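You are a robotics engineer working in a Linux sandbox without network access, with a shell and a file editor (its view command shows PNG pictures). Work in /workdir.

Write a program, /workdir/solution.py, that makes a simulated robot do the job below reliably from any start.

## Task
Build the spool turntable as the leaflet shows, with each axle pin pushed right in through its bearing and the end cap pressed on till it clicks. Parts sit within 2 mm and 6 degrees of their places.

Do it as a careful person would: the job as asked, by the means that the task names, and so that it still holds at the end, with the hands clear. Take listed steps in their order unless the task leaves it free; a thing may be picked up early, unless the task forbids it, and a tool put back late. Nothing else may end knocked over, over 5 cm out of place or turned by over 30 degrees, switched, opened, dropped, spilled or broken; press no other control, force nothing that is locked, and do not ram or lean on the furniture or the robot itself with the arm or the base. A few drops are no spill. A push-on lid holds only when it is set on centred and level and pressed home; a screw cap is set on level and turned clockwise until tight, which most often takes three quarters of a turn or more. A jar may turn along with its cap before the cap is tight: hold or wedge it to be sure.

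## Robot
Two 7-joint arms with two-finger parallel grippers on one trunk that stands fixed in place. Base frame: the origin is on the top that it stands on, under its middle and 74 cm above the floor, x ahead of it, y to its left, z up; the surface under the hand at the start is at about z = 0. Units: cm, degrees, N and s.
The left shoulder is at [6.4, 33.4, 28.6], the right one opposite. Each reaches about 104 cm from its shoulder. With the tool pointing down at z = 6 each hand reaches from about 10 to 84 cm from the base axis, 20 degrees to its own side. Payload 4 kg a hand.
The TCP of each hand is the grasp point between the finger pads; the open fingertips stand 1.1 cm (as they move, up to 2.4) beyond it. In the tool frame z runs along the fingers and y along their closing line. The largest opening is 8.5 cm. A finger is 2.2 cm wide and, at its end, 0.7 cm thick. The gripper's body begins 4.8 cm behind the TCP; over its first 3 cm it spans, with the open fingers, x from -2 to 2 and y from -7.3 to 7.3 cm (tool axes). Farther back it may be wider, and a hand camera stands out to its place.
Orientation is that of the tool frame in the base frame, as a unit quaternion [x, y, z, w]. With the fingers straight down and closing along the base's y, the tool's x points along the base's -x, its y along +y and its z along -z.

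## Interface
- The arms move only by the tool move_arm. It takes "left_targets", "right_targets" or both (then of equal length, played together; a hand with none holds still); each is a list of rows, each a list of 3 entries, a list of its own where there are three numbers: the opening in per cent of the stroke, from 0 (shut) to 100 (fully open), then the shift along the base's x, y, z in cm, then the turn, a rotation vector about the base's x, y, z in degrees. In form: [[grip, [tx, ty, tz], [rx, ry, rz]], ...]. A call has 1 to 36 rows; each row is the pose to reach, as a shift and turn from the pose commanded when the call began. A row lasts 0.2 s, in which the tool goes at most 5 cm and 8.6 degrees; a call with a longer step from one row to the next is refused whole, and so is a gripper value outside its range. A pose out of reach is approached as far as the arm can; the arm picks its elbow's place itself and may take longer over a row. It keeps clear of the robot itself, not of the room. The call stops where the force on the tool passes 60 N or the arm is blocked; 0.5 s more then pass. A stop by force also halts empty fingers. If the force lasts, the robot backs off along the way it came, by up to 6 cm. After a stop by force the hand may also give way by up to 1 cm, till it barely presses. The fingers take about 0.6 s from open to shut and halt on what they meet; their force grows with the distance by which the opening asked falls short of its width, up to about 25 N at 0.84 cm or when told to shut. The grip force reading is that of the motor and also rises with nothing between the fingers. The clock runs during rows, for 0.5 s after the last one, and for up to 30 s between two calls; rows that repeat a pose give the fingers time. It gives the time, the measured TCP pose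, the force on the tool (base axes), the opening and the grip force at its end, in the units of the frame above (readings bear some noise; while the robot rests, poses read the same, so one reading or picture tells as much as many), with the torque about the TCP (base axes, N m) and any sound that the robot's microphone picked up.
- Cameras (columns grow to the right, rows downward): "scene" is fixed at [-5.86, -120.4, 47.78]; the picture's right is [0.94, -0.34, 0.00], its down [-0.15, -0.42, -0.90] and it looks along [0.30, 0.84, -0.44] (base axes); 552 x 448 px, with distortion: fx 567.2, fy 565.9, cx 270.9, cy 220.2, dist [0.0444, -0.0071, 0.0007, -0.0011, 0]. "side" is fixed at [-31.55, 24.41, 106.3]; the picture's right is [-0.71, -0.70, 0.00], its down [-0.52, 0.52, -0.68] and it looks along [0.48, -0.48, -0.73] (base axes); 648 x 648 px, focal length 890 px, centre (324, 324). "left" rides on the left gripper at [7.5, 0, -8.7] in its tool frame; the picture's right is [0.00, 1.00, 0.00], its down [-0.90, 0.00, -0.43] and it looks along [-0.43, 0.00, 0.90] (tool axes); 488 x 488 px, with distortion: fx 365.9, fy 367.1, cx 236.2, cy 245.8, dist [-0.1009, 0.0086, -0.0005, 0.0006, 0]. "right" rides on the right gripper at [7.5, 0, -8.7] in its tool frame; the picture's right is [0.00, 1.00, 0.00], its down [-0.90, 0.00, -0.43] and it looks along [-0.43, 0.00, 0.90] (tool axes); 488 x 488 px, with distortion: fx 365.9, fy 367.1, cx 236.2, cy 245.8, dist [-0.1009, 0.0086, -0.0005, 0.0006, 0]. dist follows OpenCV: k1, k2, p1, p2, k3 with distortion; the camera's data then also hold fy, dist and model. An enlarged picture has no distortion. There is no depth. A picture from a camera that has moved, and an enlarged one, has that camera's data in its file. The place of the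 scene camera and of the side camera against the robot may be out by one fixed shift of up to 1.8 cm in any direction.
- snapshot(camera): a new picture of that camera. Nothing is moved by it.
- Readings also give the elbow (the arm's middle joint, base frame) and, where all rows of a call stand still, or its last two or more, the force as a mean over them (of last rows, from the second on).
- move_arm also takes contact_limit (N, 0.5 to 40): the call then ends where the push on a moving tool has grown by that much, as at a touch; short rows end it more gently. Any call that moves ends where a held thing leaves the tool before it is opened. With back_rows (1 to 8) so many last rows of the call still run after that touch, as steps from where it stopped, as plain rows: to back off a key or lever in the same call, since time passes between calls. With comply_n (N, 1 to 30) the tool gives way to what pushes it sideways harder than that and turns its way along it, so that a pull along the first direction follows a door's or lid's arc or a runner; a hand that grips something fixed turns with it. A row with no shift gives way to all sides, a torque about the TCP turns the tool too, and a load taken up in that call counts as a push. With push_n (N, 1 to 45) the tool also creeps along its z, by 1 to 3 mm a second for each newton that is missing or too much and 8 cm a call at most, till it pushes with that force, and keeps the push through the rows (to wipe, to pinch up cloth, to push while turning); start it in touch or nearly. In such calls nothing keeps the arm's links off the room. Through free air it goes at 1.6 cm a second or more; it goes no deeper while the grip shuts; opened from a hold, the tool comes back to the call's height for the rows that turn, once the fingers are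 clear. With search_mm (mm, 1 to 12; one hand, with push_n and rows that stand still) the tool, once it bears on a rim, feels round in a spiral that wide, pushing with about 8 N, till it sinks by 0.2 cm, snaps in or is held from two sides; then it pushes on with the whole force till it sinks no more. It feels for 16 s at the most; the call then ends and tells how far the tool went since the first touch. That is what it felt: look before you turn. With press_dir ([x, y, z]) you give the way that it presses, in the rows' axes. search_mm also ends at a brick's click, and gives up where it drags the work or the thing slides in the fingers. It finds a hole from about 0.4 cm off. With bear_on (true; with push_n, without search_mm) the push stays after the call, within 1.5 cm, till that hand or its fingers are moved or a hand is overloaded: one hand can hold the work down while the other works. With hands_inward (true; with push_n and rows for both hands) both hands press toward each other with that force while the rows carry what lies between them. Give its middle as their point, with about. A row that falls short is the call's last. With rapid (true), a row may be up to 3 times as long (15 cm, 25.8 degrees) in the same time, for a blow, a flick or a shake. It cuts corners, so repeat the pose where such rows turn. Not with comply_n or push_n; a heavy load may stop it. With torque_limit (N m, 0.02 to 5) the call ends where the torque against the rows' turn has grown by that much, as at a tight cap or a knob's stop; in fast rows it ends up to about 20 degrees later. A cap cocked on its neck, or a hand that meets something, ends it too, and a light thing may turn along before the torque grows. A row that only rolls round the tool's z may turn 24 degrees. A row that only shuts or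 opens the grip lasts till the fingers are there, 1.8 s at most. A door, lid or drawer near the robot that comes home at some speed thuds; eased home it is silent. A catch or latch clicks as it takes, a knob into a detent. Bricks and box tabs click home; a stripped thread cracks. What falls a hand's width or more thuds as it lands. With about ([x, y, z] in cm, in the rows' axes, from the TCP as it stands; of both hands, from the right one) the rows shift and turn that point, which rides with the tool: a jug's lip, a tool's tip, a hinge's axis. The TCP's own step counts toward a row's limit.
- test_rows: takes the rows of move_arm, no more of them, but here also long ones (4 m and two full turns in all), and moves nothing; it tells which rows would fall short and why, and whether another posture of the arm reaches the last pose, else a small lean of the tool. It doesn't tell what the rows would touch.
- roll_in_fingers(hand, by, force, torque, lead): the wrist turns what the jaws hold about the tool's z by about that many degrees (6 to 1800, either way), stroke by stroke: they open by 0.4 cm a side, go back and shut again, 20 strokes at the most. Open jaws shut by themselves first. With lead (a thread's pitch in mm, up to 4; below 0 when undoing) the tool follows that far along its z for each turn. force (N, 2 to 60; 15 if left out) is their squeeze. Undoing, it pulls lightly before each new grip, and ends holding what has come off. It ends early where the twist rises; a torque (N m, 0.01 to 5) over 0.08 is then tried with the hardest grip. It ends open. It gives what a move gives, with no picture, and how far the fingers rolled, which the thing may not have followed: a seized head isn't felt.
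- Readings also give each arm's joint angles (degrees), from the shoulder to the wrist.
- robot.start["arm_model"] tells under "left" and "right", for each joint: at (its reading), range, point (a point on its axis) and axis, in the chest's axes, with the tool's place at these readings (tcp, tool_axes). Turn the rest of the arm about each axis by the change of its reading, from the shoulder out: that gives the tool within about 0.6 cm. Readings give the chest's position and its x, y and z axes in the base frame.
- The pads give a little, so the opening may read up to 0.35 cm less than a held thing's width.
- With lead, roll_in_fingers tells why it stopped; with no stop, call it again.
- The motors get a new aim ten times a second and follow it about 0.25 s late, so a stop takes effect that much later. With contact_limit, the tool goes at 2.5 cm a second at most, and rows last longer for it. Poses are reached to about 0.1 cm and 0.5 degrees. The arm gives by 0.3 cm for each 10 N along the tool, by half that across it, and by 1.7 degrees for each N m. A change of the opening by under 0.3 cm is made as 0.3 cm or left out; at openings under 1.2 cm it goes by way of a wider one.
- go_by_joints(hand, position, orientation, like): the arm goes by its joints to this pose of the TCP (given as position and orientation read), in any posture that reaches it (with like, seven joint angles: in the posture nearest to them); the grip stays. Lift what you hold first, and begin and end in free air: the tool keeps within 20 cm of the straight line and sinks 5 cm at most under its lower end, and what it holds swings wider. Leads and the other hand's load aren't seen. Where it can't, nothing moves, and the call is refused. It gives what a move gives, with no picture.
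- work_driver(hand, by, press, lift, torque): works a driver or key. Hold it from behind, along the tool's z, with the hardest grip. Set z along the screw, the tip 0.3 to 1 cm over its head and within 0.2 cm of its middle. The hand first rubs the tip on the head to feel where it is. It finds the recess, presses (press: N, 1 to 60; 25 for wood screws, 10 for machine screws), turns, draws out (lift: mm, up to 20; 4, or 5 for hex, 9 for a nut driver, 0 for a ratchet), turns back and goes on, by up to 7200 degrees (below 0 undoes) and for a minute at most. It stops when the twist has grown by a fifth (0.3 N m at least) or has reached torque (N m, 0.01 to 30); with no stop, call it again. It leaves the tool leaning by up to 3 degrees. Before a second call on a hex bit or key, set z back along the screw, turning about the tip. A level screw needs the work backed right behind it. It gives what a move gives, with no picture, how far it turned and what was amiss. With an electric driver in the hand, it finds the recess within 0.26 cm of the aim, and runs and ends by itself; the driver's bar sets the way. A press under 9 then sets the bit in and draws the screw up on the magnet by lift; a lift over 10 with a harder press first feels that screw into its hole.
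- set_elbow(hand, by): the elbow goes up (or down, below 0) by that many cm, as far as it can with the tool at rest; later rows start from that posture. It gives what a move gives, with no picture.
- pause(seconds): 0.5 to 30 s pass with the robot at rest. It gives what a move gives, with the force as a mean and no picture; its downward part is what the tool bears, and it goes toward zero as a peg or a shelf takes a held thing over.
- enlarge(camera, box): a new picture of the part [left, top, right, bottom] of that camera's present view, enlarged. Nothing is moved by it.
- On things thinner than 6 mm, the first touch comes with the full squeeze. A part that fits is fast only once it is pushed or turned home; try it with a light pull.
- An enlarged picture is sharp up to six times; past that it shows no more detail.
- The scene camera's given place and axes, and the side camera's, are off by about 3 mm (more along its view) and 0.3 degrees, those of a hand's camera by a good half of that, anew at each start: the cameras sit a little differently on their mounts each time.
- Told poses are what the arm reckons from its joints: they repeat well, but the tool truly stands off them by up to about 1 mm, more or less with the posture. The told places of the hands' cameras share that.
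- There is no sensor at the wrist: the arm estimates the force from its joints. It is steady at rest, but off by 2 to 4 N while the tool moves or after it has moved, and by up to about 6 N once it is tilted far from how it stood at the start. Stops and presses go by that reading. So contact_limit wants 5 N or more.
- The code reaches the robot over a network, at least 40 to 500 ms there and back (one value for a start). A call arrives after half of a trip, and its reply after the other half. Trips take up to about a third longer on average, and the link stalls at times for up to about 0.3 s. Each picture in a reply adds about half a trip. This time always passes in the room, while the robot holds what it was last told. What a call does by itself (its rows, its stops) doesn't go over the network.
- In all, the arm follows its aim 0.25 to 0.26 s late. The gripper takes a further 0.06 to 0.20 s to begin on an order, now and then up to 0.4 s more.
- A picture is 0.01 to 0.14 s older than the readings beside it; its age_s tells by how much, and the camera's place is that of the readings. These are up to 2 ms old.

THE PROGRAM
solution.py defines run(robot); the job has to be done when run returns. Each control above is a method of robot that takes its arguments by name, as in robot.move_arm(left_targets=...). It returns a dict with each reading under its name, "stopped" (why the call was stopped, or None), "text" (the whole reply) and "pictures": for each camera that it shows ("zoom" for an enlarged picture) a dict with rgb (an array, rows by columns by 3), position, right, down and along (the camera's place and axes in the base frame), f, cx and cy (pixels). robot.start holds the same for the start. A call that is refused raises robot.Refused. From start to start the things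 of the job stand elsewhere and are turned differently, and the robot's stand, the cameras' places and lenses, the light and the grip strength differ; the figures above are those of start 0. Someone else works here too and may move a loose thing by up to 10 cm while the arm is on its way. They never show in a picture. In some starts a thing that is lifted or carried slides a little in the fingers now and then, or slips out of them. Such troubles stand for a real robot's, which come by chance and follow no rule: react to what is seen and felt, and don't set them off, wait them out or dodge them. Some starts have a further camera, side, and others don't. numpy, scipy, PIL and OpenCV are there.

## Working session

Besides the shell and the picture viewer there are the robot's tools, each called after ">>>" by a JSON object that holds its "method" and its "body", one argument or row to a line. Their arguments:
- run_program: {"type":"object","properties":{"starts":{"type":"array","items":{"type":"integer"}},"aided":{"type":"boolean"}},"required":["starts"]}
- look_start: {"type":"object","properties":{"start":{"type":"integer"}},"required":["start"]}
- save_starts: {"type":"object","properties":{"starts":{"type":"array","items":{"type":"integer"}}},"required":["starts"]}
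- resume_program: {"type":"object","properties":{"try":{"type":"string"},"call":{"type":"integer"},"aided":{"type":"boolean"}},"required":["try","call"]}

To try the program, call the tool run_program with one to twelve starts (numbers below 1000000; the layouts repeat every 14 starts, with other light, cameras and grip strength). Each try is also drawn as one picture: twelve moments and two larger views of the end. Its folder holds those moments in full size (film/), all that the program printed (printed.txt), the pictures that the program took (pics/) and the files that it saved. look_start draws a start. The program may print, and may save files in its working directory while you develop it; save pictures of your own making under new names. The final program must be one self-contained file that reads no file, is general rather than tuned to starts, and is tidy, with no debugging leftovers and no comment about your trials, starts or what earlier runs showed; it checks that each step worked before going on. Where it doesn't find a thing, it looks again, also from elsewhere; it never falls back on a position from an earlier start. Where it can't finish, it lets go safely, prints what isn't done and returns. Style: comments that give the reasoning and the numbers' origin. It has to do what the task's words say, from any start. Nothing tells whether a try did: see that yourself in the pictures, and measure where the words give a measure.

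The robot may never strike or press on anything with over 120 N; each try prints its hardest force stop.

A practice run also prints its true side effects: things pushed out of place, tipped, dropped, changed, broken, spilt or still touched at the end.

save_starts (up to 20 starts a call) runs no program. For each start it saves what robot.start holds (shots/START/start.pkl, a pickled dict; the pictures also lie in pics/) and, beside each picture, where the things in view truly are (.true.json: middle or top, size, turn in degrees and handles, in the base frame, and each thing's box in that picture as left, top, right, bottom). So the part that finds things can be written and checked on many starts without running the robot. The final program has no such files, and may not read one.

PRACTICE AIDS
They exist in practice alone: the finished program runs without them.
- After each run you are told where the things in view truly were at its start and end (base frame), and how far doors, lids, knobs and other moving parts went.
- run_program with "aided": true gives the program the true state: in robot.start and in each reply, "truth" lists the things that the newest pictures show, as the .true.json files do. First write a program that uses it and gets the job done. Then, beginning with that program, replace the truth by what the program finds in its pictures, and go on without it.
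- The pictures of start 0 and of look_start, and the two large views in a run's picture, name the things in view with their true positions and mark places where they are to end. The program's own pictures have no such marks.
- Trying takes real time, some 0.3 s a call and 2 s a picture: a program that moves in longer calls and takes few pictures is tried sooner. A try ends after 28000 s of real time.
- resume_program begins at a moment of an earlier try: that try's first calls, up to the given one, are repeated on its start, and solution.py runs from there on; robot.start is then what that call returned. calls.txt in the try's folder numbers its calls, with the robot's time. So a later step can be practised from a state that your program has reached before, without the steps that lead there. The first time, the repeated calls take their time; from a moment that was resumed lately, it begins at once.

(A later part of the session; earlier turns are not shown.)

```bash
cd /workdir; cat src/6_plan.py; cat src/hooks.py
```

```text
# ----------------------------------------------------------------------------------------------
# Planning: which hand takes a part how, and along which way it travels.
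# ----------------------------------------------------------------------------------------------

class Part:
    def __init__(self, kind, frame=None):
        self.kind, self.seat, self.local = kind, None, frame
        self.found = frame is not None           # if not, the pose is where it was last seen
        self.checked = False                     # seen in its seat since it was last disturbed
        self.pressed = False                     # felt or heard to be home
        self.shoves = 0

    @property
    def pose(self):
        """A part in a seat goes wherever the base goes."""
        return self.seat.origin @ self.local if self.seat else self.local

    @pose.setter
    def pose(self, frame):
        self.local = inverse(self.seat.origin) @ frame if self.seat else frame

    def set_seat(self, seat):
        frame, self.seat = self.pose, seat
        self.pose, self.checked, self.pressed = frame, False, False

    def bodies(self):
        return [(solid, self.pose) for solid in SHAPES[self.kind] if solid.faces is not None and self.found]


class Seat:
    """Where a part belongs, and the `way_out` from there to where it is just free of its neighbours.
    Both are given in the frame of `holder`, the turntable base, or with none in the robot's frame."""

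    def __init__(self, kind, name, frame, way_out, holder=None):
        self.kind, self.name, self.holder = kind, name, holder
        self.local, self.local_way_out = frame, np.array(way_out, float)

    @property
    def origin(self):
        return self.holder.pose if self.holder else pose()

    @property
    def pose(self):
        return self.origin @ self.local

    @property
    def way_out(self):
        return self.origin[:3, :3] @ self.local_way_out


def misfit(part, seat):
    """How far a part is from a seat: along its way out, across that (cm), and in angle."""
    offset, way = place_of(part.pose) - place_of(seat.pose), unit(seat.way_out)
    angle = angle_between(part.pose[:3, 2], seat.pose[:3, 2])
    return offset @ way, norm(np.cross(offset, way)), min(angle, 180 - angle) if part.kind == 'bearing' else angle


def is_in(part, seat):
    """The task's 2 mm and 6 degrees, plus the error of measuring. A pin holds once its tip is in the bearing."""
    along, across, angle = misfit(part, seat)
    return -0.4 < along < (1.2 if part.kind == 'pin' else 0.3) and across < 0.3 and angle < 10


def leaflet_steps(base):
    """The leaflet's steps 2 to 6, each a list of seats. Each way out ends 4 mm clear."""
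    def at_fork(fork, radius):
        # z points to the post, and a flat of the pin's hexagon head lies on top, as the leaflet draws it.
        return pose(rotation=turn(Z, 120 * fork)) @ pose([radius, 0, AXLE_HEIGHT], np.array([Y, -Z, -X]).T)

    def on_post(kind, name, height, underside):
        return [Seat(kind, name, pose(height * Z), (POST_TOP + 0.4 + underside - height) * Z, base)]

    return [[Seat('bearing', f'bearing {k + 1} in its fork', at_fork(k, FORK_RADIUS), 2.3 * Z, base) for k in range(3)],
            [Seat('pin', f'axle pin {k + 1}', at_fork(k, FORK_OUTSIDE), (PIN_SHANK + 0.4) * heading(120 * k), base)
             for k in range(3)],
            on_post('bearing', 'the bearing on the post', SHOULDER_TOP + 0.35, 0.35),
            on_post('platter', 'the platter', AXLE_HEIGHT + 1.1, 0.0),
            on_post('cap', 'the end cap', 5.9, CAP_HEIGHT / 2)]


class Room:
    """All that a hand has to keep clear of."""

    def __init__(self, arms):
        self.robot = [(solid, pose()) for solid in TRUNK] + [(COLUMN, pose(arm.shoulder * [1, 1, 0])) for arm in arms]
        self.guards = [(COLUMN_GUARD, frame) for _, frame in self.robot[len(TRUNK):]]
        self.rack, self.parts = [], []
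        self.heights = np.full(GRID.shape[:2], 28.0)       # until the table has been seen
        self.table = np.zeros(GRID.shape[:2], bool)

    def bodies(self, without=()):
        return self.rack + [body for part in self.parts if part not in without for body in part.bodies()]

    def clearance(self, without=()):
        """For each cell of the table, the distance to the nearest thing."""
        standing = [self.robot[0], *self.robot[len(TRUNK):], *self.bodies(without)]
        return ndimage.distance_transform_edt(self.table & (self.heights == 0) & ~footprints(standing)) * CELL

    def is_clear(self, tools, width, margin, without=(), load=None):
        """Whether a hand at these poses keeps that margin. It grows behind the fingertips, where an
        error of angle counts for more. `load` gives the points of a held part in the tool frame."""
        local = hand_points(round(min(width, OPEN), 1))
        if load is not None:
            local = np.vstack([local, load])
        tools = np.asarray(tools)
        points = (local @ tools[:, :3, :3].transpose(0, 2, 1) + tools[:, None, :3, 3]).reshape(-1, 3)
        margins = (margin + np.zeros(len(tools)))[:, None] + 0.05 * np.clip(-local[:, 2], 0, 14)
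        return self.is_free(points, margins.ravel(), without, self.guards)

    def is_free(self, points, margins, without=(), guards=()):
        if (points[:, 2] - margins < self.heights[cell_of(points)]).any() or (points[:, 0] + margins > WALL).any():
            return False
        low, high = points.min(0) - margins.max(), points.max(0) + margins.max()
        for solid, frame in chain(guards, self.robot, self.bodies(without)):
            corners = apply(frame, solid.corners)
            if (corners.max(0) > low).all() and (corners.min(0) < high).all():
                near = ((points > corners.min(0) - margins[:, None]) & (points < corners.max(0) + margins[:, None])).all(1)
                if (solid.distance(apply(inverse(frame), points[near])) < margins[near]).any():
                    return False
        return True


# For each kind: the width in the fingers, where along its axis it is held, and how far below that
# point the pads may reach, best first (what is there above rack, disc or table, less about 1.5 mm).
GRIPS = {'bearing': (2.2, 0.0, (0.9, 0.55, 0.24, 0.12)), 'pin': (1.6, 0.0, (0.55, 0.45)), 'cap': (2.2, 0.0, (0.55, 0.9)),
         'platter': (5.2, 1.3, (0.7,)), 'base': (0.8, 5.0, (1.1,))}
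SPARE = 1.2          # how much wider than the part the fingers open
BACK_OFF = 5.0       # from this far behind a grasp the part is in view past the fingertips
MOST_LEAN = 57.0
TRAVEL_HEIGHT = 10.0          # fingers and load then pass over the post, wherever someone has put the base
BASE_LIFT = 0.7               # the base is carried just over the rack's plate
PARK_DISTANCE, PARK_HEIGHT = 39.0, 33.0          # clear of the leaflets, with the arm at ease
SPINS = np.array([pose(rotation=turn(Z, angle)) for angle in np.arange(0, 360, 7.5)])
TILTS = np.array([pose(rotation=turn(Y, angle)) for angle in np.arange(0, 360, 7.5)])
FLIP = pose(rotation=turn(X, 180))


def lean_of(tools):
    return np.degrees(np.arccos(np.clip(-tools[..., 2, 2], -1, 1)))


def backed_off(tools, distance=BACK_OFF):
    return tools @ pose(-distance * Z)


def raised(tools, shift):
    return pose(shift) @ tools


def awkwardness(arm, tools, *passing):
    """The cost of working at these poses, which is infinite if they or those passed on the way are out of reach."""
    lean = lean_of(tools)
    cost = np.where(lean < MOST_LEAN, (lean / 30) ** 2, np.inf) + arm.strain(tools)
    for failed in arm.shunned:
        alike = (tools[..., :3, :3] * failed[:3, :3]).sum((-2, -1)) > 1 + 2 * np.cos(np.radians(20))
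        cost += 1.5 * (alike & (norm(tools[..., :3, 3] - place_of(failed), axis=-1) < 2.5))
    return cost + sum(np.where(np.isfinite(arm.strain(other)), 0, np.inf) for other in passing)


def is_lengthwise(grasp):
    return abs(grasp[1, 2]) > 0.7


def held_width(kind, grasp):
    return PIN_HEAD + PIN_SHANK if is_lengthwise(grasp) else GRIPS[kind][0]


def grasps(part):
    """Ways to take a part, as (family, cost, tool pose). Those of a family differ by a spin about the
    part's axis. The jaws close across that axis, but a pin in a tight spot can also be taken by its ends."""
    _, along, rooms = GRIPS[part.kind]
    axis = part.pose[:3, 2]
    across = unit(np.cross(Z, axis)) if abs(axis[2]) < 0.999 else unit(np.cross(axis, X))
    down = -np.sign(axis[2]) * axis if abs(axis[2]) > 0.7 else -Z
    upright = pose(apply(part.pose, along * Z), np.array([np.cross(across, axis), across, axis]).T)
    families = [upright @ SPINS[::2 if abs(axis[2]) > 0.9 else 1] @ tilted for tilted in TILTS]
    if part.kind == 'pin':
        families += [upright @ pose((PIN_SHANK - PIN_HEAD) / 2 * Z, turn(X, side)) @ tilted[None]
                     for side in (-90, 90) for tilted in TILTS]
    for family, tools in enumerate(families):
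        # A sideways lean brings one finger low, which only the bearing's height leaves room for.
        tools = tools[(lean_of(tools) < MOST_LEAN) & (abs(tools[:, 2, 1]) < (0.4 if part.kind == 'bearing' else 0.1))]
        for tool, (rank, room), centred in product(tools, enumerate(rooms), (False, True)):
            if part.kind == 'bearing' and min(abs(axis @ tool[:3, :3] @ unit(depth * Z - CAMERA_PLACE))
                                              for depth in (1.5, 1.5 + BACK_OFF)) < 0.25:
                continue                  # the camera would see the seal edge on
            # The part lies as far as it can from the pad's lower side edge and from its tip. One that is
            # to be tipped over may have to be centred, as the other side edge will then be the lower.
            down_x, down_z = unit((down @ tool[:3, :3])[[0, 2]])
            inset = 1.1 if centred else min(1.1, room / max(2 * abs(down_x), 1e-6))
            depth = (room - inset * abs(down_x)) / max(down_z, 1e-6)
            if down_z < 0.5 or centred and (abs(down_x) < 0.5 or depth < 0.1):
                continue
            tip = fingertip(held_width(part.kind, inverse(tool) @ part.pose))
            grasp = tool @ pose([-np.sign(down_x) * (1.1 - inset), 0, depth - tip])
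            cost = 0.5 * (rank + centred)
            if family >= len(TILTS):
                cost += 0.5
            elif part.kind == 'pin' and abs(tool[:3, 2] @ axis) > 0.4:
                grasp, cost = shifted(grasp, -axis * PIN_HEAD / 2), cost + 3
            elif part.kind == 'pin':
                # The pads stay 2.5 mm behind the head's face, so that the head reaches the fork first.
                pad = apply(grasp, box((-1.1, 1.1), [0], (tip, tip - 1.7)))
                grasp = shifted(grasp, -axis * (0.25 + ((pad - place_of(part.pose)) @ axis).max()))
                # Leaning toward the tip lifts the pads' edge off the head. From the tip's side the camera sees the base.
                cost += (down_x / (0.12 if tool[:3, 2] @ axis > 0 else 0.25)) ** 2 + (0.3 if tool[:3, 0] @ axis < 0 else 0)
            yield (family, rank, centred), cost, grasp


def placings(arm, seat, grasp):
    """The part's poses that suit a seat (it may spin about its axis), the tool poses, and their cost."""
    frames = seat.pose @ SPINS
    extra = np.zeros(len(SPINS))
    if seat.kind == 'bearing':
        # Either face may lead. In a fork it may also be let go 3.5 mm early, where the pads need that.
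        frames, extra = np.vstack([frames, seat.pose @ FLIP @ SPINS]), np.tile(extra, 2)
        if abs(seat.pose[2, 2]) < 0.5:
            frames, extra = np.vstack([frames, raised(frames, 0.35 * Z)]), np.r_[extra, extra + 1.0]
    elif seat.kind == 'pin':
        extra[np.arange(len(SPINS)) % 8 != 0] = 3.5 if seat.holder else 1.0        # no flat on top
    if not seat.holder and seat.kind in ('pin', 'cap'):
        # Tipping a part over on the table takes a little fall, or the pads would touch first.
        frames, extra = np.vstack([frames, raised(frames, 0.9 * Z)]), np.r_[extra, extra + 3.0]
    tools = frames @ inverse(grasp)
    cost = extra + awkwardness(arm, tools, raised(tools, seat.way_out), raised(tools, seat.way_out + 4 * Z),
                               backed_off(tools))
    return frames, tools, cost


def clear_placings(room, arm, part, seat, grasp):
    """(cost, the part's pose) for the placings at which the hand touches nothing, the best first."""
    frames, tools, cost = placings(arm, seat, grasp)
    width = held_width(part.kind, grasp)
    if seat.holder and is_lengthwise(grasp):
        return
    for index in np.argsort(cost)[:min(20, np.isfinite(cost).sum())]:
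        tool = tools[index]
        entry = shifted(tool, seat.way_out)
        if (room.is_clear([tool, backed_off(tool, 2), backed_off(tool)], width + 0.6, 0.08, [part])
                and room.is_clear([shifted(tool, seat.way_out / 2), entry, shifted(entry, 4 * Z)], width, 0.08, [part])):
            yield cost[index], frames[index]


class Plan:
    def __init__(self, cost, arm, part, seat, grasp):
        self.cost, self.arm, self.part, self.seat = cost, arm, part, seat
        self.grasp = grasp           # the part's pose in the tool frame


def cheapest(plans):
    return min(filter(None, plans), key=lambda plan: plan.cost, default=None)


def plan_transfer(room, arms, part, seat):
    """The best way for one hand to bring a part to a seat, or None."""
    def in_hand(tool):
        return inverse(tool) @ part.pose

    ways = list(grasps(part))
    if not ways:
        return None
    tools = np.array([tool for _, _, tool in ways])
    options = []
    for arm in arms:
        at_seat = {}
        for (family, cost, tool), at_part in zip(ways, awkwardness(arm, tools, backed_off(tools), raised(tools, 7 * Z))):
            if np.isfinite(at_part):
                if family not in at_seat:
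                    at_seat[family] = placings(arm, seat, in_hand(tool))[2].min()
                options.append((cost + at_part + at_seat[family], cost + at_part, arm, family, tool))
    options = sorted((option for option in options if np.isfinite(option[0])), key=lambda option: option[0])
    best, placed = None, {}
    for least, cost, arm, family, tool in options[:500]:
        if best and least > best.cost - 0.05:
            break
        grasp = in_hand(tool)
        if placed.get((arm, family), True) and room.is_clear([tool, backed_off(tool, 2), backed_off(tool), shifted(tool, 3 * Z)],
                                                             held_width(part.kind, grasp) + SPARE, 0.06, [part]):
            if (arm, family) not in placed:
                placed[arm, family] = next(clear_placings(room, arm, part, seat, grasp), None)
            if placed[arm, family] and (not best or cost + placed[arm, family][0] < best.cost):
                best = Plan(cost + placed[arm, family][0], arm, part, seat, grasp)
    return best


def carrying(start, end, step=2.0, turn_step=15.0):
    """The base's poses on its way from one place on the table to another."""
    start, end = shifted(start, BASE_LIFT * Z), shifted(end, BASE_LIFT * Z)
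    return np.array([start] + straight(start, end, step, turn_step))


def plan_base_move(room, arms, base, frame):
    """The best way to take the base by its post, with all that is on it, to that pose; or None."""
    carried = [base] + [part for part in room.parts if part.seat]
    frames = carrying(base.pose, frame)
    load = np.vstack([apply(inverse(base.pose) @ part.pose, PART_POINTS[part.kind]) for part in carried])
    points = np.vstack([apply(passed, load) for passed in frames])
    if not room.is_free(points, np.full(len(points), 0.3), carried):
        return None
    holds = np.array([inverse(base.pose) @ tool for _, _, tool in grasps(base)])
    tools = frames @ holds[:, None]
    options = [(cost, arm, path) for arm in arms
               for cost, path in zip(awkwardness(arm, tools, backed_off(tools)).max(1), tools) if np.isfinite(cost)]
    for cost, arm, path in sorted(options, key=lambda option: option[0])[:40]:
        if room.is_clear([*path, *backed_off(path[[0, -1]])], GRIPS['base'][0] + SPARE, 0.3, carried):
            return Plan(cost, arm, base, Seat('base', 'a handier place', frame, BASE_LIFT * Z),
                        inverse(path[0]) @ frames[0])
    return None


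def routes(room, arm, goal, width):
    """Paths to a pose that keep clear of everything, the shortest first. They go up, across and down,
    and if need be by way of stops at which the hand hangs straight down and has room to spin."""
    without, load = [], None
    if arm.load:
        without, load = [arm.load], apply(arm.grasp, PART_POINTS[arm.load.kind])

    def passable(path, margin, load):
        # An arm that starts past a limit has to be let out of it.
        in_reach = np.isfinite(arm.strain(np.array(path)))[0 if np.isfinite(arm.strain(arm.tool)) else 3:].all()
        return in_reach and room.is_clear(path, width, margin, without, load)

    def climb(tool):
        """Straight up, or back along the fingers where something is overhead."""
        for direction in (Z, tool[:3, 2] / tool[2, 2]):
            path = straight(tool, shifted(tool, direction * max(TRAVEL_HEIGHT - tool[2, 3], 0)), 2.5)
            if passable(path, 0.05, None):
                return path
        return [tool]

    @lru_cache(maxsize=None)
    def leg(a, b):
        path = arm.swing(stops[a], stops[b])
        # The ends may lie close to something; the margin for the arm's lag grows away from them.
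        count = np.arange(len(path))
        from_ends = np.minimum(count + 1 if a == 0 else 3, count[::-1] if b == 1 else 3)
        return path if passable(path, np.minimum(0.06 + 0.28 * from_ends, 0.9), load) else None

    up, down = climb(arm.tool), climb(goal)
    ends = np.array([arm.coordinates(up[-1]), arm.coordinates(down[-1])])
    stops = [*ends] + [end + [0, 0, rise, 0, 0, 0] for end in ends for rise in (5, 12)]
    stops += [np.array([distance, bearing + aside, height, 0, 0, spin]) for distance, bearing, aside, height, spin in product(
        (30, PARK_DISTANCE, 50, 60), ends[:, 1], (-25, -10, 0, 10, 25), (TRAVEL_HEIGHT, 20, PARK_HEIGHT), ends[:, 5])]
    places = np.array([[*place_of(arm.tool_at(stop)), stop[5] / 20] for stop in stops])
    # Each stop counts as 8 cm of way. A load is kept low, so that it falls only a little if it slips out.
    lengths = norm(places[:, None] - places, axis=2) + 8 + (places[:, 2] if arm.load else 0)
    for _ in range(600):
        before = dijkstra(lengths, indices=0, return_predecessors=True)[1]
        order = [1]
        while order[0] > 0:
            order.insert(0, before[order[0]])
        if order[0] < 0:
            return
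        blocked = [stop for stop in order[1:-1] if not leg(stop, stop)]
        lengths[:, blocked] = 0
        if not blocked:
            legs = list(zip(order, order[1:]))
            bad = next((pair for pair in legs if not leg(*pair)), None)
            if not bad:
                # The corners are repeated, or the arm would cut them.
                yield up + up[-1:] + [tool for pair in legs for tool in leg(*pair) + leg(*pair)[-1:]] + down[-2::-1] + [goal]
            lengths[bad or max(legs, key=lambda pair: lengths[pair])] = 0


def easiest(room, arms, tools, width, without=()):
    """(arm, tool pose) for those poses that a hand can reach and back away from, the easiest first."""
    tools = np.array(tools)
    options = []
    for arm in arms:
        detour = norm(tools[:, :3, 3] - place_of(arm.tool), axis=1) / 100 + (1 - tools[:, :3, 0] @ arm.tool[:3, 0]) / 8
        costs = awkwardness(arm, tools, backed_off(tools)) + detour
        options += [(cost, arm, tool) for cost, tool in zip(costs, tools) if np.isfinite(cost)]
    for _, arm, tool in sorted(options, key=lambda option: option[0]):
        if room.is_clear([tool, backed_off(tool, 2), backed_off(tool)], width, 0.08, [*without, arm.load]):
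            yield arm, tool


def in_view(room, tool, target):
    """Whether that point lies in the open part of the hand camera's view, with 3 cm free around it."""
    eye = apply(tool, CAMERA_PLACE)
    across, down, depth = CAMERA_AXES @ (apply(inverse(tool), target) - CAMERA_PLACE)
    if not (abs(across) < 0.45 * depth and -0.45 * depth < down < 0.1 * depth):
        return False
    shares = np.linspace(0.2, 0.9, 15)
    return room.is_free(target + shares[:, None] * (eye - target), 3 * (1 - shares), room.parts)


def viewpoints(room, arms, target, distance, sights=()):
    """(arm, tool pose) from which that point can be seen from about that far, each along a new line of sight."""
    rotations = [tool_rotation(yaw, pitch) for yaw in range(0, 360, 15) for pitch in (-15, 0, 15, 30)]
    tools = [pose(target - rotation @ (CAMERA_PLACE + distance * CAMERA_AXES[2]), rotation) for rotation in rotations]
    here = [(arm, arm.tool) for arm in arms if 0.7 < norm(apply(arm.tool, CAMERA_PLACE) - target) / distance < 1.4]
    sights = list(sights)
    for source in (here, easiest(room, arms, tools, OPEN)):
        for arm, tool in source:
            sight = target - apply(tool, CAMERA_PLACE)
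            if all(angle_between(sight, other) > 25 for other in sights) and in_view(room, tool, target):
                sights.append(sight)
                yield arm, tool


def spare_places(room, arms, part, near):
    """Places on the table, 6 cm apart, with room for the fingers around a part. The first are those
    near that point where both hands work with ease, which is about 48 cm from their shoulders."""
    places = GRID[::4, ::4][room.clearance([part])[::4, ::4] > max(RADII[part.kind] + 1.5, 5.0)]
    costs = norm(places - near[:2], axis=1) / 20
    costs += sum(np.minimum(((norm(places - arm.shoulder[:2], axis=1) - 48) / 17) ** 2, 2) for arm in arms)
    while np.isfinite(costs).any():
        place = places[costs.argmin()]
        costs[norm(places - place, axis=1) < 6] = np.inf
        yield place


def resting_poses(kind, place):
    """The ways in which a part can lie on the table there; the first are those in which it is laid out."""
    def spun(height, rotation, angles):
        return [pose([*place[:2], height], turn(Z, angle) @ rotation) for angle in angles]
    on_side = np.array([Y, Z, X]).T
    if kind == 'base':
        return spun(0, np.eye(3), range(0, 120, 20))
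    if kind == 'platter':
        return spun(0, np.eye(3), [0])
    if kind == 'bearing':
        return spun(0.35, np.eye(3), [0]) + spun(1.1, on_side, range(0, 180, 30))
    if kind == 'cap':
        return spun(CAP_HEIGHT / 2, np.eye(3), [0]) + spun(1.1, on_side, range(0, 360, 45)) + spun(
            CAP_HEIGHT / 2, FLIP[:3, :3], [0])
    return [frame @ pose(0.45 * Z) for frame in spun(0.7, on_side, range(0, 360, 30))] + spun(PIN_HEAD, np.eye(3), [0, 30])


def at_rest(kind, frame, floor):
    """A measured pose, made exact if the part about lies in one of those ways on a floor of that height."""
    spins = SPINS[::8] if kind == 'pin' else SPINS
    for resting in resting_poses(kind, place_of(frame)):
        rise = floor + resting[2, 3] - frame[2, 3]
        up = max((resting @ spins)[:, 2, :3] @ frame[:3, :3].T, key=lambda way: way[2])
        if abs(rise) < 0.3 and angle_between(up, Z) < 10:
            return pose(place_of(frame) + rise * Z, turn(unit(np.cross(up, Z)), angle_between(up, Z)) @ frame[:3, :3])
    return frame


# ======== development hooks (never in the final program) ========
import pickle, time, traceback
np.set_printoptions(precision=2, suppress=True, linewidth=200)
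NAMES = {'base': 'turntable base', 'bearing': 'ball bearing', 'pin': 'axle pin', 'platter': 'platter', 'cap': 'end cap'}
LOG, REC, STATE = [], [], {'t': 0, 'truth': None, 'n': 0, 'data': None, 'job': None}
def log(*a):
    LOG.append(f"{STATE['n']:4d} {STATE['t']:6.1f} " + ' '.join(str(x) for x in a))
class Spy:
    def __init__(s, robot): s._r = robot; s.start = robot.start; s.Refused = robot.Refused
    def __getattr__(s, name):
        def call(**kw):
            STATE['n'] += 1
            if STATE['n'] > 1300 or STATE.get('bad', 0) > 9: raise RuntimeError('dev guard')
            try: r = getattr(s._r, name)(**kw)
            except s.Refused as e:
                log('REFUSED', name, e); raise
            STATE['t'] = r.get('t', STATE['t']); STATE['truth'] = r.get('truth') or STATE['truth']
            if name == 'enlarge': STATE['data'] = r['pictures']['zoom']
            keys = ('t:', 'left_', 'right_', 'chest', 'right joints allow', 'left joints allow', 'truth')
            extra = ' | '.join(l for l in r['text'].split('\n') if l and not l.startswith(keys))
            if name == 'move_arm':
                h = 'left' if 'left_targets' in kw else 'right'
                T = pose(r[h + '_position'], Rotation.from_quat(r[h + '_orientation']).as_matrix())
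                log('    mv', h[0], len(kw[h + '_targets']), 'feel' if 'contact_limit' in kw else '', place_of(T), tool_angles(T).round().astype(int), 'F', np.array(r[h + '_contact_force']), 'w', r[h + '_width'], 'q', np.round(r[h + '_joint angles']).astype(int), r['stopped'] or '', extra[:300])
            elif name == 'test_rows':
                if 'in reach' not in extra: log('    test', extra[:300])
            elif name != 'enlarge' and ('sound' in extra.lower() or 'hear' in extra.lower()): log('   ', name, extra[:200])
            return r
        return call
def truth_error(kind, frame):
    c = apply(frame, {'base': 3.0, 'platter': 1.1, 'pin': 0.2}.get(kind, 0) * Z)
    ts = [t for t in STATE['truth'] or [] if t['name'] == NAMES[kind]]
    if not ts: return ''
    t = min(ts, key=lambda t: norm(c - t['centre']))
    return f"err {c - t['centre']} T {t['centre']} y{t['yaw']:.0f} t{t['tilt']}"
_sight = Scene.sight
def sight(self, arm, part, guesses, spread, reach, axes=np.eye(3)):
    t0 = time.process_time(); f = _sight(self, arm, part, guesses, spread, reach, axes)
    import sys; who = sys._getframe(1).f_code.co_name.replace('<listcomp>', 'lead')
    near = min(guesses, key=lambda g: norm(g - f.pose))
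    log(f"  see#{len(REC)} {who} {arm.name[0]} {part.kind} s={f.support:.2f} L={f.length:.0f} d={place_of(f.pose) - place_of(near)} a={norm(rotation_vector(f.pose[:3,:3] @ near[:3,:3].T)):.1f} z={f.pose[2,3]:.2f}", truth_error(part.kind, f.pose), f"{time.process_time() - t0:.1f}s")
    record(arm, who=who, kind=part.kind, guesses=guesses, spread=spread, reach=reach, axes=axes, result=f.pose, support=f.support,
           parts=[(p.kind, p.pose) for p in self.room.parts if p.found and p is not part], rack=self.room.rack[0][1] if self.room.rack else None)
    return f
Scene.sight = sight
def record(arm, **kw):
    d = dict(STATE['data']); d['rgb'] = cv2.imencode('.jpg', d['rgb'], [1, 97, cv2.IMWRITE_JPEG_SAMPLING_FACTOR, cv2.IMWRITE_JPEG_SAMPLING_FACTOR_444])[1]
    REC.append(dict(kw, data=d, tool=arm.tool, width=arm.width, mount=arm.mount, arm=arm.name, truth=STATE['truth'], n=STATE['n'], tint=arm.table_blueness))
_look = Arm.look
def look(self, points=None, border=0.5):
    p = _look(self, points, border)
    if points is None: log(f'  wide#{len(REC)}', self.name[0]); record(self, who='wide', kind=None)
    return p
Arm.look = look
def traced(cls, name, describe=lambda *a: '', after=None):
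    inner = getattr(cls, name)
    def outer(self, *a, **k):
        log(name.upper(), describe(self, *a))
        try: r = inner(self, *a, **k)
        except Setback as e:
            log('!!', name, e); raise
        if after: log('  ->', after(self, *a))
        return r
    setattr(cls, name, outer)
traced(Job, 'pick', lambda s, p: f"{p.part.kind} {p.arm.name} -> {p.seat.name} cost {p.cost:.1f} at {place_of(p.part.pose)} {tool_angles(p.part.pose @ inverse(p.grasp)).round()}")
traced(Job, 'place', lambda s, a, seat: seat.name)
traced(Job, 'inspect', lambda s, p: p.kind, lambda s, p: f"misfit {p.seat.name} {np.array(misfit(p, p.seat))}")
for n in ('push_pin_home', 'press_cap', 'recover', 'put_down', 'move_base'): traced(Job, n)
traced(Scene, 'search', lambda s, p, *a: p.kind)
traced(Scene, 'identify', lambda s, p, place: f'{p.kind} {place}')
traced(Scene, 'survey', after=lambda s: f"mounts {[(len(a.mounts), (a.mount - CAMERA_PLACE).round(2).tolist(), round(float(a.table_blueness), 2)) for a in s.arms]}")
_recover = Job.recover
def recover(self): STATE['bad'] = STATE.get('bad', 0) + 1; _recover(self)
Job.recover = recover
_init = Job.__init__
def init(self, robot): _init(self, robot); STATE['job'] = self
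Job.__init__ = init
_run = run
def run(robot):
    try: _run(Spy(robot))
    except Exception as e: print('dev guard' if 'dev guard' in str(e) else traceback.format_exc()[-700:])
    finally:
        print('calls', STATE['n'], 't', STATE['t'], 'pics', len(REC), 'cpu', round(time.process_time()))
        open('log.txt', 'w').write('\n'.join(LOG) + '\n')
        pickle.dump(dict(rec=REC, heights=STATE['job'].room.heights), open('rec.pkl', 'wb'))
```

```bash
cd /workdir; cat lg; echo; for s in 18 26; do echo == $s; grep -n "stuck" runs/026_start$s/log.txt | head -2; n=$(grep -n "stuck" runs/026_start$s/log.txt | head -1 | cut -d: -f1); sed -n "$((n-14)),$((n+26))p" runs/026_start$s/log.txt | cut -c1-150; done
```

```text
#!/bin/bash
# lg RUN [from] [to]: condensed log
f=$(ls -d /workdir/runs/$1* | head -1)/log.txt
awk -v a=${2:-0} -v b=${3:-99999} '$1>=a && $1<=b' $f | sed -E 's/^ *([0-9]+) +([0-9]+)\.[0-9] +/\1 \2 /; s/  +/ /g; s/ [0-9.]+s$//; s/\[ /[/g; s/ \]/]/g; s/-0\. /0 /g; s/([^0-9])0\.([0-9])/\1.\2/g' 

== 18
362: 420  506.3 !! place the cap stuck 0.7 cm short of its place
 405  490.3   see#114 measure_load r cap s=1.00 L=5 d=[ 0.05 -0.01 -0.01] a=0.2 z=2.84 err [0.   0.05 0.04] T [9.4, -42.3, 2.8] y134 t0 0.2s
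 405  490.3 PLACE the end cap
 407  496.0     mv r 24  [ 19.87 -29.16  10.66] [-116   29    0] F [-0.5 -1.1 -1.2] w 2.2 q [ 28  24 -15 137  21  50   2]  
 408  497.4     mv r 4  [ 19.55 -26.73  10.88] [-102   30    0] F [ 0.4 -0.2  0. ] w 2.2 q [ 36  25 -20 136  24  51   2]  
 410  498.4   see#115 locate r platter s=0.89 L=57 d=[ 0.04 -0.08  0.05] a=1.3 z=2.79 err [ 0.04 -0.06  0.09] T [19.3, -27.3, 3.8] y16 t0 0.1s
 411  498.4   see#116 measure_load r cap s=1.00 L=5 d=[0.05 0.   0.  ] a=0.2 z=8.76 err [ 0.04 -0.01  0.06] T [19.4, -27.3, 8.7] y-73 t1 0.2s
 412  499.6     mv r 1  [ 19.5  -26.83  10.87] [-102   30    0] F [ 0.4 -0.6  1. ] w 2.2 q [ 36  25 -20 137  24  51   2]  
 413  500.9     mv r 4 feel [ 19.52 -26.78   9.32] [-102   30    0] F [-0.2 -0.3  0.3] w 2.2 q [ 37  28 -19 137  26  48  -1]  
 415  501.9   see#117 measure_load r cap s=1.00 L=5 d=[-0.03  0.01 -0.09] a=0.1 z=7.11 err [-0.02  0.05  0.01] T [19.4, -27.4, 7.1] y-73 t1 0.2s
 416  501.9   see#118 locate r platter s=0.92 L=50 d=[-0.03  0.02  0.03] a=0.2 z=2.77 err [ 0.01 -0.03  0.07] T [19.3, -27.3, 3.8] y16 t0 0.1s
 417  503.1     mv r 1  [ 19.52 -26.77   9.33] [-102   30    0] F [-0.4 -0.7  0.1] w 2.2 q [ 37  28 -19 137  26  48  -1]  
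 418  503.9     mv r 1  [ 19.36 -26.84   9.32] [-102   30    0] F [ 0.  -1.2  0.1] w 2.2 q [ 37  28 -19 138  26  48  -1]  
 419  505.4     mv r 5 feel [ 19.43 -26.73   8.75] [-102   29    0] F [ 0.2 -0.5 -0.4] w 2.2 q [ 37  28 -18 138  27  46  -2] stopped in row 5 (right h
 420  506.3     mv r 2  [ 19.5  -26.75   9.33] [-102   30    0] F [ 0.8  0.1 -0.4] w 2.2 q [ 37  28 -19 137  26  48  -1]  
 420  506.3 !! place the cap stuck 0.7 cm short of its place
 420  506.3 RECOVER 
 422  508.4 PLACE the end cap
 424  510.0     mv r 5  [ 19.44 -26.75  10.8 ] [-102   30    0] F [ 1.6 -0.4 -1.1] w 2.2 q [ 36  25 -20 137  24  51   2]  
 426  511.1   see#119 locate r platter s=0.89 L=58 d=[-0.02  0.02  0.02] a=1.8 z=2.75 err [-0.01 -0.01  0.05] T [19.3, -27.3, 3.8] y16 t0 0.1s
 427  511.1   see#120 measure_load r cap s=1.00 L=5 d=[-0.    0.01 -0.  ] a=0.1 z=8.67 err [ 0.01 -0.03  0.07] T [19.3, -27.3, 8.6] y-73 t1 0.2s
 428  512.2     mv r 1  [ 19.49 -26.79  10.81] [-102   29    0] F [ 0.6 -0.1 -0.8] w 2.2 q [ 36  24 -20 137  24  51   2]  
 429  513.6     mv r 4 feel [ 19.49 -26.75   9.29] [-102   30    0] F [ 1.1 -0.7  0. ] w 2.2 q [ 37  28 -19 137  26  48  -1]  
 431  514.7   see#121 measure_load r cap s=1.00 L=5 d=[-0.02  0.   -0.02] a=0.1 z=7.15 err [-0.04 -0.03  0.05] T [19.4, -27.3, 7.1] y-73 t1 0.2s
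 432  514.7   see#122 locate r platter s=0.90 L=50 d=[-0.02  0.    0.01] a=0.4 z=2.75 err [-0.02 -0.01  0.05] T [19.3, -27.3, 3.8] y16 t0 0.1s
 433  515.9     mv r 1  [ 19.48 -26.75   9.3 ] [-102   30    0] F [ 1.1 -0.7  0. ] w 2.2 q [ 37  28 -19 137  26  48  -1]  
 434  516.6     mv r 1  [ 19.36 -26.8    9.42] [-102   29    0] F [1.4 0.1 0.1] w 2.2 q [ 37  27 -19 138  26  48  -1]  
 435  518.1     mv r 5 feel [ 19.44 -26.71   8.06] [-102   29    0] F [1.1 0.1 2.6] w 2.2 q [ 38  30 -18 138  28  45  -3]  
 436  519.3     mv r 2  [ 19.44 -26.71   8.05] [-102   30    0] F [ 0.6 -0.2  0.2] w 2.8 q [ 38  30 -18 138  28  46  -3]  
 437  521.3     mv r 7  [ 20.09 -24.24  12.39] [-102   30    0] F [ 0.8 -0.3 -0.9] w 2.8 q [ 37  24 -21 132  21  57   3]  
 437  521.3 INSPECT cap
 439  522.3   see#123 locate r platter s=0.94 L=52 d=[ 0.   -0.01  0.02] a=0.4 z=2.76 err [-0.02 -0.01  0.06] T [19.3, -27.3, 3.8] y16 t0 0.1s
 440  522.3   see#124 inspect r cap s=1.00 L=8 d=[-0.02  0.03 -0.03] a=1.7 z=5.90 err [0. 0. 0.] T [19.3, -27.3, 5.9] y-73 t0 0.1s
 440  522.3   -> misfit the end cap [-0.03  0.03  1.43]
 440  522.3 PRESS_CAP 
 442  524.9     mv r 7  [ 20.38 -25.47  14.43] [-120   24    0] F [ 1.   0.9 -0.4] w 3.4 q [ 26  16 -18 132  13  57   6]  
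 444  526.0   see#125 locate r platter s=0.94 L=56 d=[-0.01  0.    0.03] a=0.3 z=2.76 err [-0.03 -0.01  0.06] T [19.3, -27.3, 3.8] y16 t0 0.1s
 445  527.4     mv r 2  [ 20.37 -25.47  14.42] [-120   24    0] F [ 0.7  0.9 -0.7] w 0.0 q [ 26  16 -18 132  13  56   6]  
 446  528.7     mv r 3  [ 19.22 -27.21   9.84] [-120   24    0] F [ 0.1 -0.1  0. ] w 0.0 q [ 28  22 -16 139  18  44   1]  
 447  529.5     mv r 1  [ 19.36 -27.25   9.8 ] [-120   24    0] F [ 0.4  1.2 -0.5] w 0.0 q [ 28  22 -16 139  18  44   0]  
 448  530.3     mv r 1  [ 19.37 -27.23   9.9 ] [-120   24    0] F [ 0.5  0.2 -0.6] w 0.0 q [ 27  22 -16 139  18  44   1]  
 450  532.3     mv r 2  [ 19.34 -27.26   9.67] [-120   24    0] F [ 0.6 -0.5  0.2] w 0.0 q [ 28  23 -16 139  18  44   1]  
== 26
403: 486  647.1 !! place the cap stuck 0.8 cm short of its place
 470  631.2     mv l 3  [  0.97 -15.92   4.65] [135   0   0] F [ 0.4 -1.5 -0.4] w 2.2 q [ 87  44 -13  96  13  42 -62]  
 472  632.4   see#122 measure_load l cap s=0.98 L=5 d=[ 0.06  0.07 -0.01] a=1.2 z=2.79 err [ 0.01 -0.03  0.09] T [1.0, -15.9, 2.7] y-62 t0 0.2s
 472  632.4 PLACE the end cap
 474  638.0     mv l 23  [ 22.25 -30.02  10.45] [72 -1  0] F [-0.4 -1.3  0.8] w 2.2 q [ 64  60 -31  52  27  73  19]  
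 476  639.1   see#123 locate l platter s=0.92 L=50 d=[0.15 0.01 0.07] a=1.1 z=2.80 err [0.08 0.01 0.1 ] T [22.3, -30.1, 3.8] y135 t0 0.1s
 477  639.1   see#124 measure_load l cap s=0.99 L=5 d=[-0.02  0.    0.  ] a=0.4 z=8.61 err [0.11 0.02 0.01] T [22.1, -30.1, 8.6] y-126 t1 0.2s
 478  640.5     mv l 1  [ 22.39 -30.06  10.47] [72  0  0] F [-0.8 -1.5  1. ] w 2.2 q [ 64  60 -31  51  28  74  20]  
 479  641.7     mv l 3 feel [ 22.39 -29.97   9.  ] [72  0  0] F [-0.5 -1.6  1. ] w 2.2 q [ 64  61 -31  52  28  72  19]  
 481  642.8   see#125 measure_load l cap s=0.99 L=6 d=[-0.01 -0.04  0.05] a=1.3 z=7.21 err [0.05 0.04 0.11] T [22.3, -30.1, 7.1] y-126 t1 0.2s
 482  642.8   see#126 locate l platter s=0.94 L=47 d=[ 0.01 -0.01  0.09] a=0.2 z=2.82 err [0.09 0.01 0.12] T [22.3, -30.1, 3.8] y135 t0 0.1s
 483  644.1     mv l 1  [ 22.34 -29.98   9.01] [72 -2  0] F [-1.  -1.2  0.2] w 2.2 q [ 63  60 -31  55  28  69  19]  
 484  644.9     mv l 1  [ 22.47 -30.01   8.88] [72 -1  0] F [-1.2 -1.4  0.3] w 2.2 q [ 63  61 -31  54  28  70  19]  
 485  646.4     mv l 4 feel [ 22.42 -29.99   8.5 ] [72 -2  0] F [-0.1 -0.3  1.4] w 2.2 q [ 63  61 -31  54  28  70  19] stopped in row 4 (left hand): t
 486  647.1     mv l 1  [ 22.44 -29.97   8.99] [72 -2  0] F [-0.2 -0.9 -0.6] w 2.2 q [ 63  60 -31  55  28  69  18]  
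 486  647.1 !! place the cap stuck 0.8 cm short of its place
 486  647.1 RECOVER 
 488  649.9     mv l 5  [ 22.45 -30.04  12.03] [72 -2  0] F [-0.2 -0.4 -0.3] w 2.2 q [ 63  58 -31  53  27  73  19]  
 489  651.0 PLACE the end cap
 491  652.9     mv l 6  [ 22.47 -29.92  10.47] [64 -2  0] F [-0.9 -1.7  0.7] w 2.2 q [ 63  60 -33  53  28  72  27]  
 493  654.0   see#127 locate l platter s=0.91 L=50 d=[-0.01  0.03  0.08] a=0.4 z=2.81 err [0.07 0.04 0.11] T [22.3, -30.1, 3.8] y135 t0 0.1s
 494  654.0   see#128 measure_load l cap s=0.96 L=6 d=[-0.02  0.   -0.01] a=0.2 z=8.60 err [ 0.07  0.09 -0.  ] T [22.3, -30.1, 8.6] y-134 t2 0.2s
 495  655.3     mv l 1  [ 22.44 -29.92  10.44] [65 -2  0] F [-1.2 -1.7  0.5] w 2.2 q [ 63  60 -32  53  28  72  26]  
 496  656.5     mv l 3 feel [ 22.41 -30.03   9.07] [65 -2  0] F [ 0.5 -1.1  1.7] w 2.2 q [ 63  61 -32  54  28  71  26]  
 498  657.6   see#129 measure_load l cap s=0.98 L=6 d=[-0.    0.01 -0.03] a=1.7 z=7.19 err [0.13 0.09 0.09] T [22.2, -30.2, 7.1] y-133 t2 0.2s
 499  657.6   see#130 locate l platter s=0.96 L=46 d=[ 0.   -0.    0.11] a=0.2 z=2.85 err [0.08 0.04 0.15] T [22.3, -30.1, 3.8] y135 t0 0.1s
 500  659.2     mv l 1  [ 22.35 -30.1    9.06] [64  1  0] F [-0.6 -1.  -0.1] w 2.2 q [ 65  62 -31  51  29  74  26]  
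 501  660.0     mv l 1  [ 22.45 -30.03   8.9 ] [65  0  0] F [-0.9 -1.8  0.1] w 2.2 q [ 64  62 -31  51  29  73  26]  
 502  661.4     mv l 4 feel [ 22.35 -30.04   7.81] [64  1  0] F [-0.6 -1.7  1.4] w 2.2 q [ 65  63 -31  52  29  72  26]  
 503  662.6     mv l 2  [ 22.35 -30.04   7.79] [64  1  0] F [-0.4 -1.3  1.3] w 2.81 q [ 65  63 -31  52  29  72  26]  
 504  664.6     mv l 7  [ 22.26 -30.09  12.81] [64  1  0] F [-0.3 -1.2  0.9] w 2.81 q [ 65  60 -31  48  28  78  28]  
 504  664.6 INSPECT cap
 506  665.7   see#131 locate l platter s=0.96 L=54 d=[0.03 0.03 0.08] a=0.5 z=2.82 err [0.11 0.06 0.12] T [22.3, -30.1, 3.8] y135 t0 0.1s
 507  665.7   see#132 inspect l cap s=1.00 L=8 d=[-0.02  0.01  0.06] a=0.7 z=5.96 err [0.07 0.08 0.06] T [22.3, -30.1, 5.9] y-134 t0 0.1s
 507  665.7   -> misfit the end cap [0.06 0.02 0.8 ]
 507  665.7 PRESS_CAP 
 509  668.5     mv l 6  [ 22.33 -30.12  14.77] [60  8  0] F [-0.8 -1.4  1.6] w 3.38 q [ 71  64 -29  34  30  92  33]  
 511  669.6   see#133 locate l platter s=0.96 L=60 d=[-0.02 -0.04  0.1 ] a=0.3 z=2.83 err [0.09 0.02 0.13] T [22.3, -30.1, 3.8] y135 t0 0.1s
 512  671.2     mv l 2  [ 22.32 -30.13  14.77] [60  8  0] F [-0.6 -1.4  1.7] w 0.0 q [ 71  64 -29  34  30  92  33]  
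 513  672.4     mv l 3  [ 22.68 -29.54   9.84] [60  8  0] F [-0.8 -0.8  1.9] w 0.0 q [ 69  65 -29  41  30  85  32]  
 515  674.5     mv l 2  [ 22.71 -29.5    9.61] [60  8  0] F [-0.7 -0.2  1.2] w 0.0 q [ 69  65 -29  41  30  85  32]  
 516  675.5     mv l 2  [ 22.69 -29.52   9.33] [60  8  0] F [-0.4 -0.5  1.1] w 0.0 q [ 69  65 -29  41  30  84  32]  
```

```bash
cd /workdir; grep -H "held thing\|left the tool\|thud" runs/*/log.txt | sed -E 's/runs\///; s/\/log.txt//; s/  +/ /g' | grep " mv " | cut -c1-60,100-260 | head -30; echo; for d in runs/02[3-6]*; do echo $d $(grep -c '!! ' $d/log.txt) $(tail -1 $d/log.txt | cut -c1-12); done
```

```text
023_start1: 367 471.2 mv r 1 [ 28.33 -39.27 3.57] [92 15 0] 38 21 -19] stopped in row 1 (right hand): the held thing left the tool; the commanded pose is now the measured one stopped in row 1 (right hand): the held thing 
023_start8: 117 162.0 mv l 23 [ 21.41 -17.99 10.03] [-12 1 1 14 54 107] stopped in row 20 (left hand): the held thing left the tool; the commanded pose is now the measured one stopped in row 20 (left hand): the held thing
024_start5: 690 841.0 mv r 2 [ 12.58 -61.83 6.92] [139 8 0] 7 -13 33 48] stopped in row 2 (right hand): the held thing left the tool; the commanded pose is now the measured one stopped in row 2 (right hand): the held thin
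025_start8: 199 262.5 mv l 23 [ 22.63 -17.4 10.01] [105 -2 0 88 -11 50 12] stopped in row 14 (left hand): the held thing left the tool; the commanded pose is now the measured one stopped in row 14 (left hand): the held th
026_start21: 115 157.9 mv l 21 [ 32.38 -31.19 9.95] [-161 2  36 -38 84 -74] stopped in row 20 (left hand): the held thing left the tool; the commanded pose is now the measured one stopped in row 20 (left hand): the held t
026_start21: 119 162.8 mv l 10 [ 35.13 -26.48 18.4 ] [-120 07 40 -39 90 -109] heard: thud, thud
026_start25: 167 255.7 mv l 3 [ 21.28 -12.44 5.25] [-140 0 099 -21 43 -93] stopped in row 3 (left hand): the held thing left the tool; the commanded pose is now the measured one stopped in row 3 (left hand): the held thin

runs/023_start1 5 542 684.0
runs/023_start8 1 244 350.1
runs/024_start0 1 579 760.5
runs/024_start5 9 690 841.0
runs/024_start6 9 428 545.9
runs/024_start8 10 488 587.9
runs/025_start13 4 551 725.4
runs/025_start3 0 529 715.1
runs/025_start5 10 561 715.4
runs/025_start6 1 529 674.4
runs/025_start8 3 497 624.2
runs/025_start9 5 561 787.5
runs/026_start15 1 446 617.8
runs/026_start16 1 281 392.8
runs/026_start18 1 463 548.6
runs/026_start19 1 526 867.9
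runs/026_start21 1 142 208.4
runs/026_start24 0 526 668.6
runs/026_start25 2 509 760.8
runs/026_start26 1 532 698.5
```

```bash
cd /workdir; ./lg 026_start21 | grep -n "held thing\|thud" | head -3 | cut -c1-300; n=$(grep -n "held thing" runs/026_start21/log.txt | head -1 | cut -d: -f1); sed -n "$((n-12)),$((n+6))p" runs/026_start21/log.txt | sed -E 's/  +/ /g' | cut -c1-330
```

```text
85:115 157 mv l 21 [32.38 -31.19 9.95] [-161 2 1] F [-.5 -.1 1.9] w .0 q [77 68 40 36 -38 84 -74] stopped in row 20 (left hand): the held thing left the tool; the commanded pose is now the measured one stopped in row 20 (left hand): the held thing left the tool; the commanded pose is now the measure
86:115 157 !! place the left arm stopped: stopped in row 20 (left hand): the held thing left the tool; the commanded pose is now the measured one
89:119 162 mv l 10 [35.13 -26.48 18.4] [-120 0 0] F [-2.6 1.1 -1.4] w .0 q [77 59 47 40 -39 90 -109] heard: thud, thud
 101 138.8 see#24 inspect l bearing s=0.89 L=8 d=[-0.01 -0. 0.02] a=2.4 z=1.60 err [-0.02 0.02 0. ] T [24.0, -29.5, 1.6] y49 t90 0.2s
 101 138.8 -> misfit bearing 2 in its fork [0.02 0.01 2.53]
 101 138.8 PICK bearing left -> bearing 1 in its fork cost 0.0 at [29. -8.88 1.5 ] [90. -0. 0.]
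 103 143.8 mv l 12 [28.98 -8.82 8.01] [90 0 0] F [-1.1 0.7 1.3] w 3.43 q [ 72 39 17 99 -15 45 42] 
 105 144.9 see#25 locate l bearing s=0.81 L=9 d=[-0.07 0.13 0.03] a=2.0 z=1.53 err [0.03 0.05 0.03] T [28.9, -8.8, 1.5] y0 t90 0.1s
 106 146.1 mv l 2 [29.01 -8.89 6. ] [90 2 1] F [0.7 0. 1.3] w 3.43 q [ 71 42 16 97 -15 45 42] 
 107 147.9 mv l 6 feel [28.93 -8.8 3.02] [90 2 1] F [-0.9 -0.4 1.4] w 3.43 q [ 71 45 16 98 -16 41 42] 
 109 149.1 see#26 locate l bearing s=0.97 L=10 d=[-0.03 -0.06 0.01] a=1.8 z=1.54 err [-0. -0.01 0.04] T [28.9, -8.8, 1.5] y0 t90 0.1s
 110 150.7 mv l 2 [28.96 -8.81 3.05] [90 2 1] F [-0.4 0.3 1.6] w 2.17 q [ 71 45 16 98 -16 41 42] 
 111 151.9 mv l 3 [28.9 -8.8 5.09] [90 2 1] F [-0.2 -0.5 -1.3] w 2.17 q [ 72 43 17 98 -16 44 42] 
 113 153.0 see#27 measure_load l bearing s=0.86 L=13 d=[ 0.07 -0.02 0.06] a=0.1 z=3.64 err [ 0.01 -0.02 0.14] T [28.9, -8.8, 3.5] y-1 t90 0.3s
 113 153.0 PLACE bearing 1 in its fork
 115 157.9 mv l 21 [ 32.38 -31.19 9.95] [-161 2 1] F [-0.5 -0.1 1.9] w 0.0 q [ 77 68 40 36 -38 84 -74] stopped in row 20 (left hand): the held thing left the tool; the commanded pose is now the measured one stopped in row 20 (left hand): the held thing left the tool; the commanded pose is now the measured one
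 115 157.9 !! place the left arm stopped: stopped in row 20 (left hand): the held thing left the tool; the commanded pose is now the measured one
 115 157.9 RECOVER 
 117 160.1 SEARCH bearing
 119 162.8 mv l 10 [ 35.13 -26.48 18.4 ] [-120 0 0] F [-2.6 1.1 -1.4] w 0.0 q [ 77 59 47 40 -39 90 -109] heard: thud, thud
 120 164.4 mv l 2 [ 35.14 -26.49 18.37] [-120 0 0] F [-2.6 1.1 -1.4] w 8.5 q [ 77 59 47 40 -39 90 -109] 
 122 165.6 wide#28 l
```

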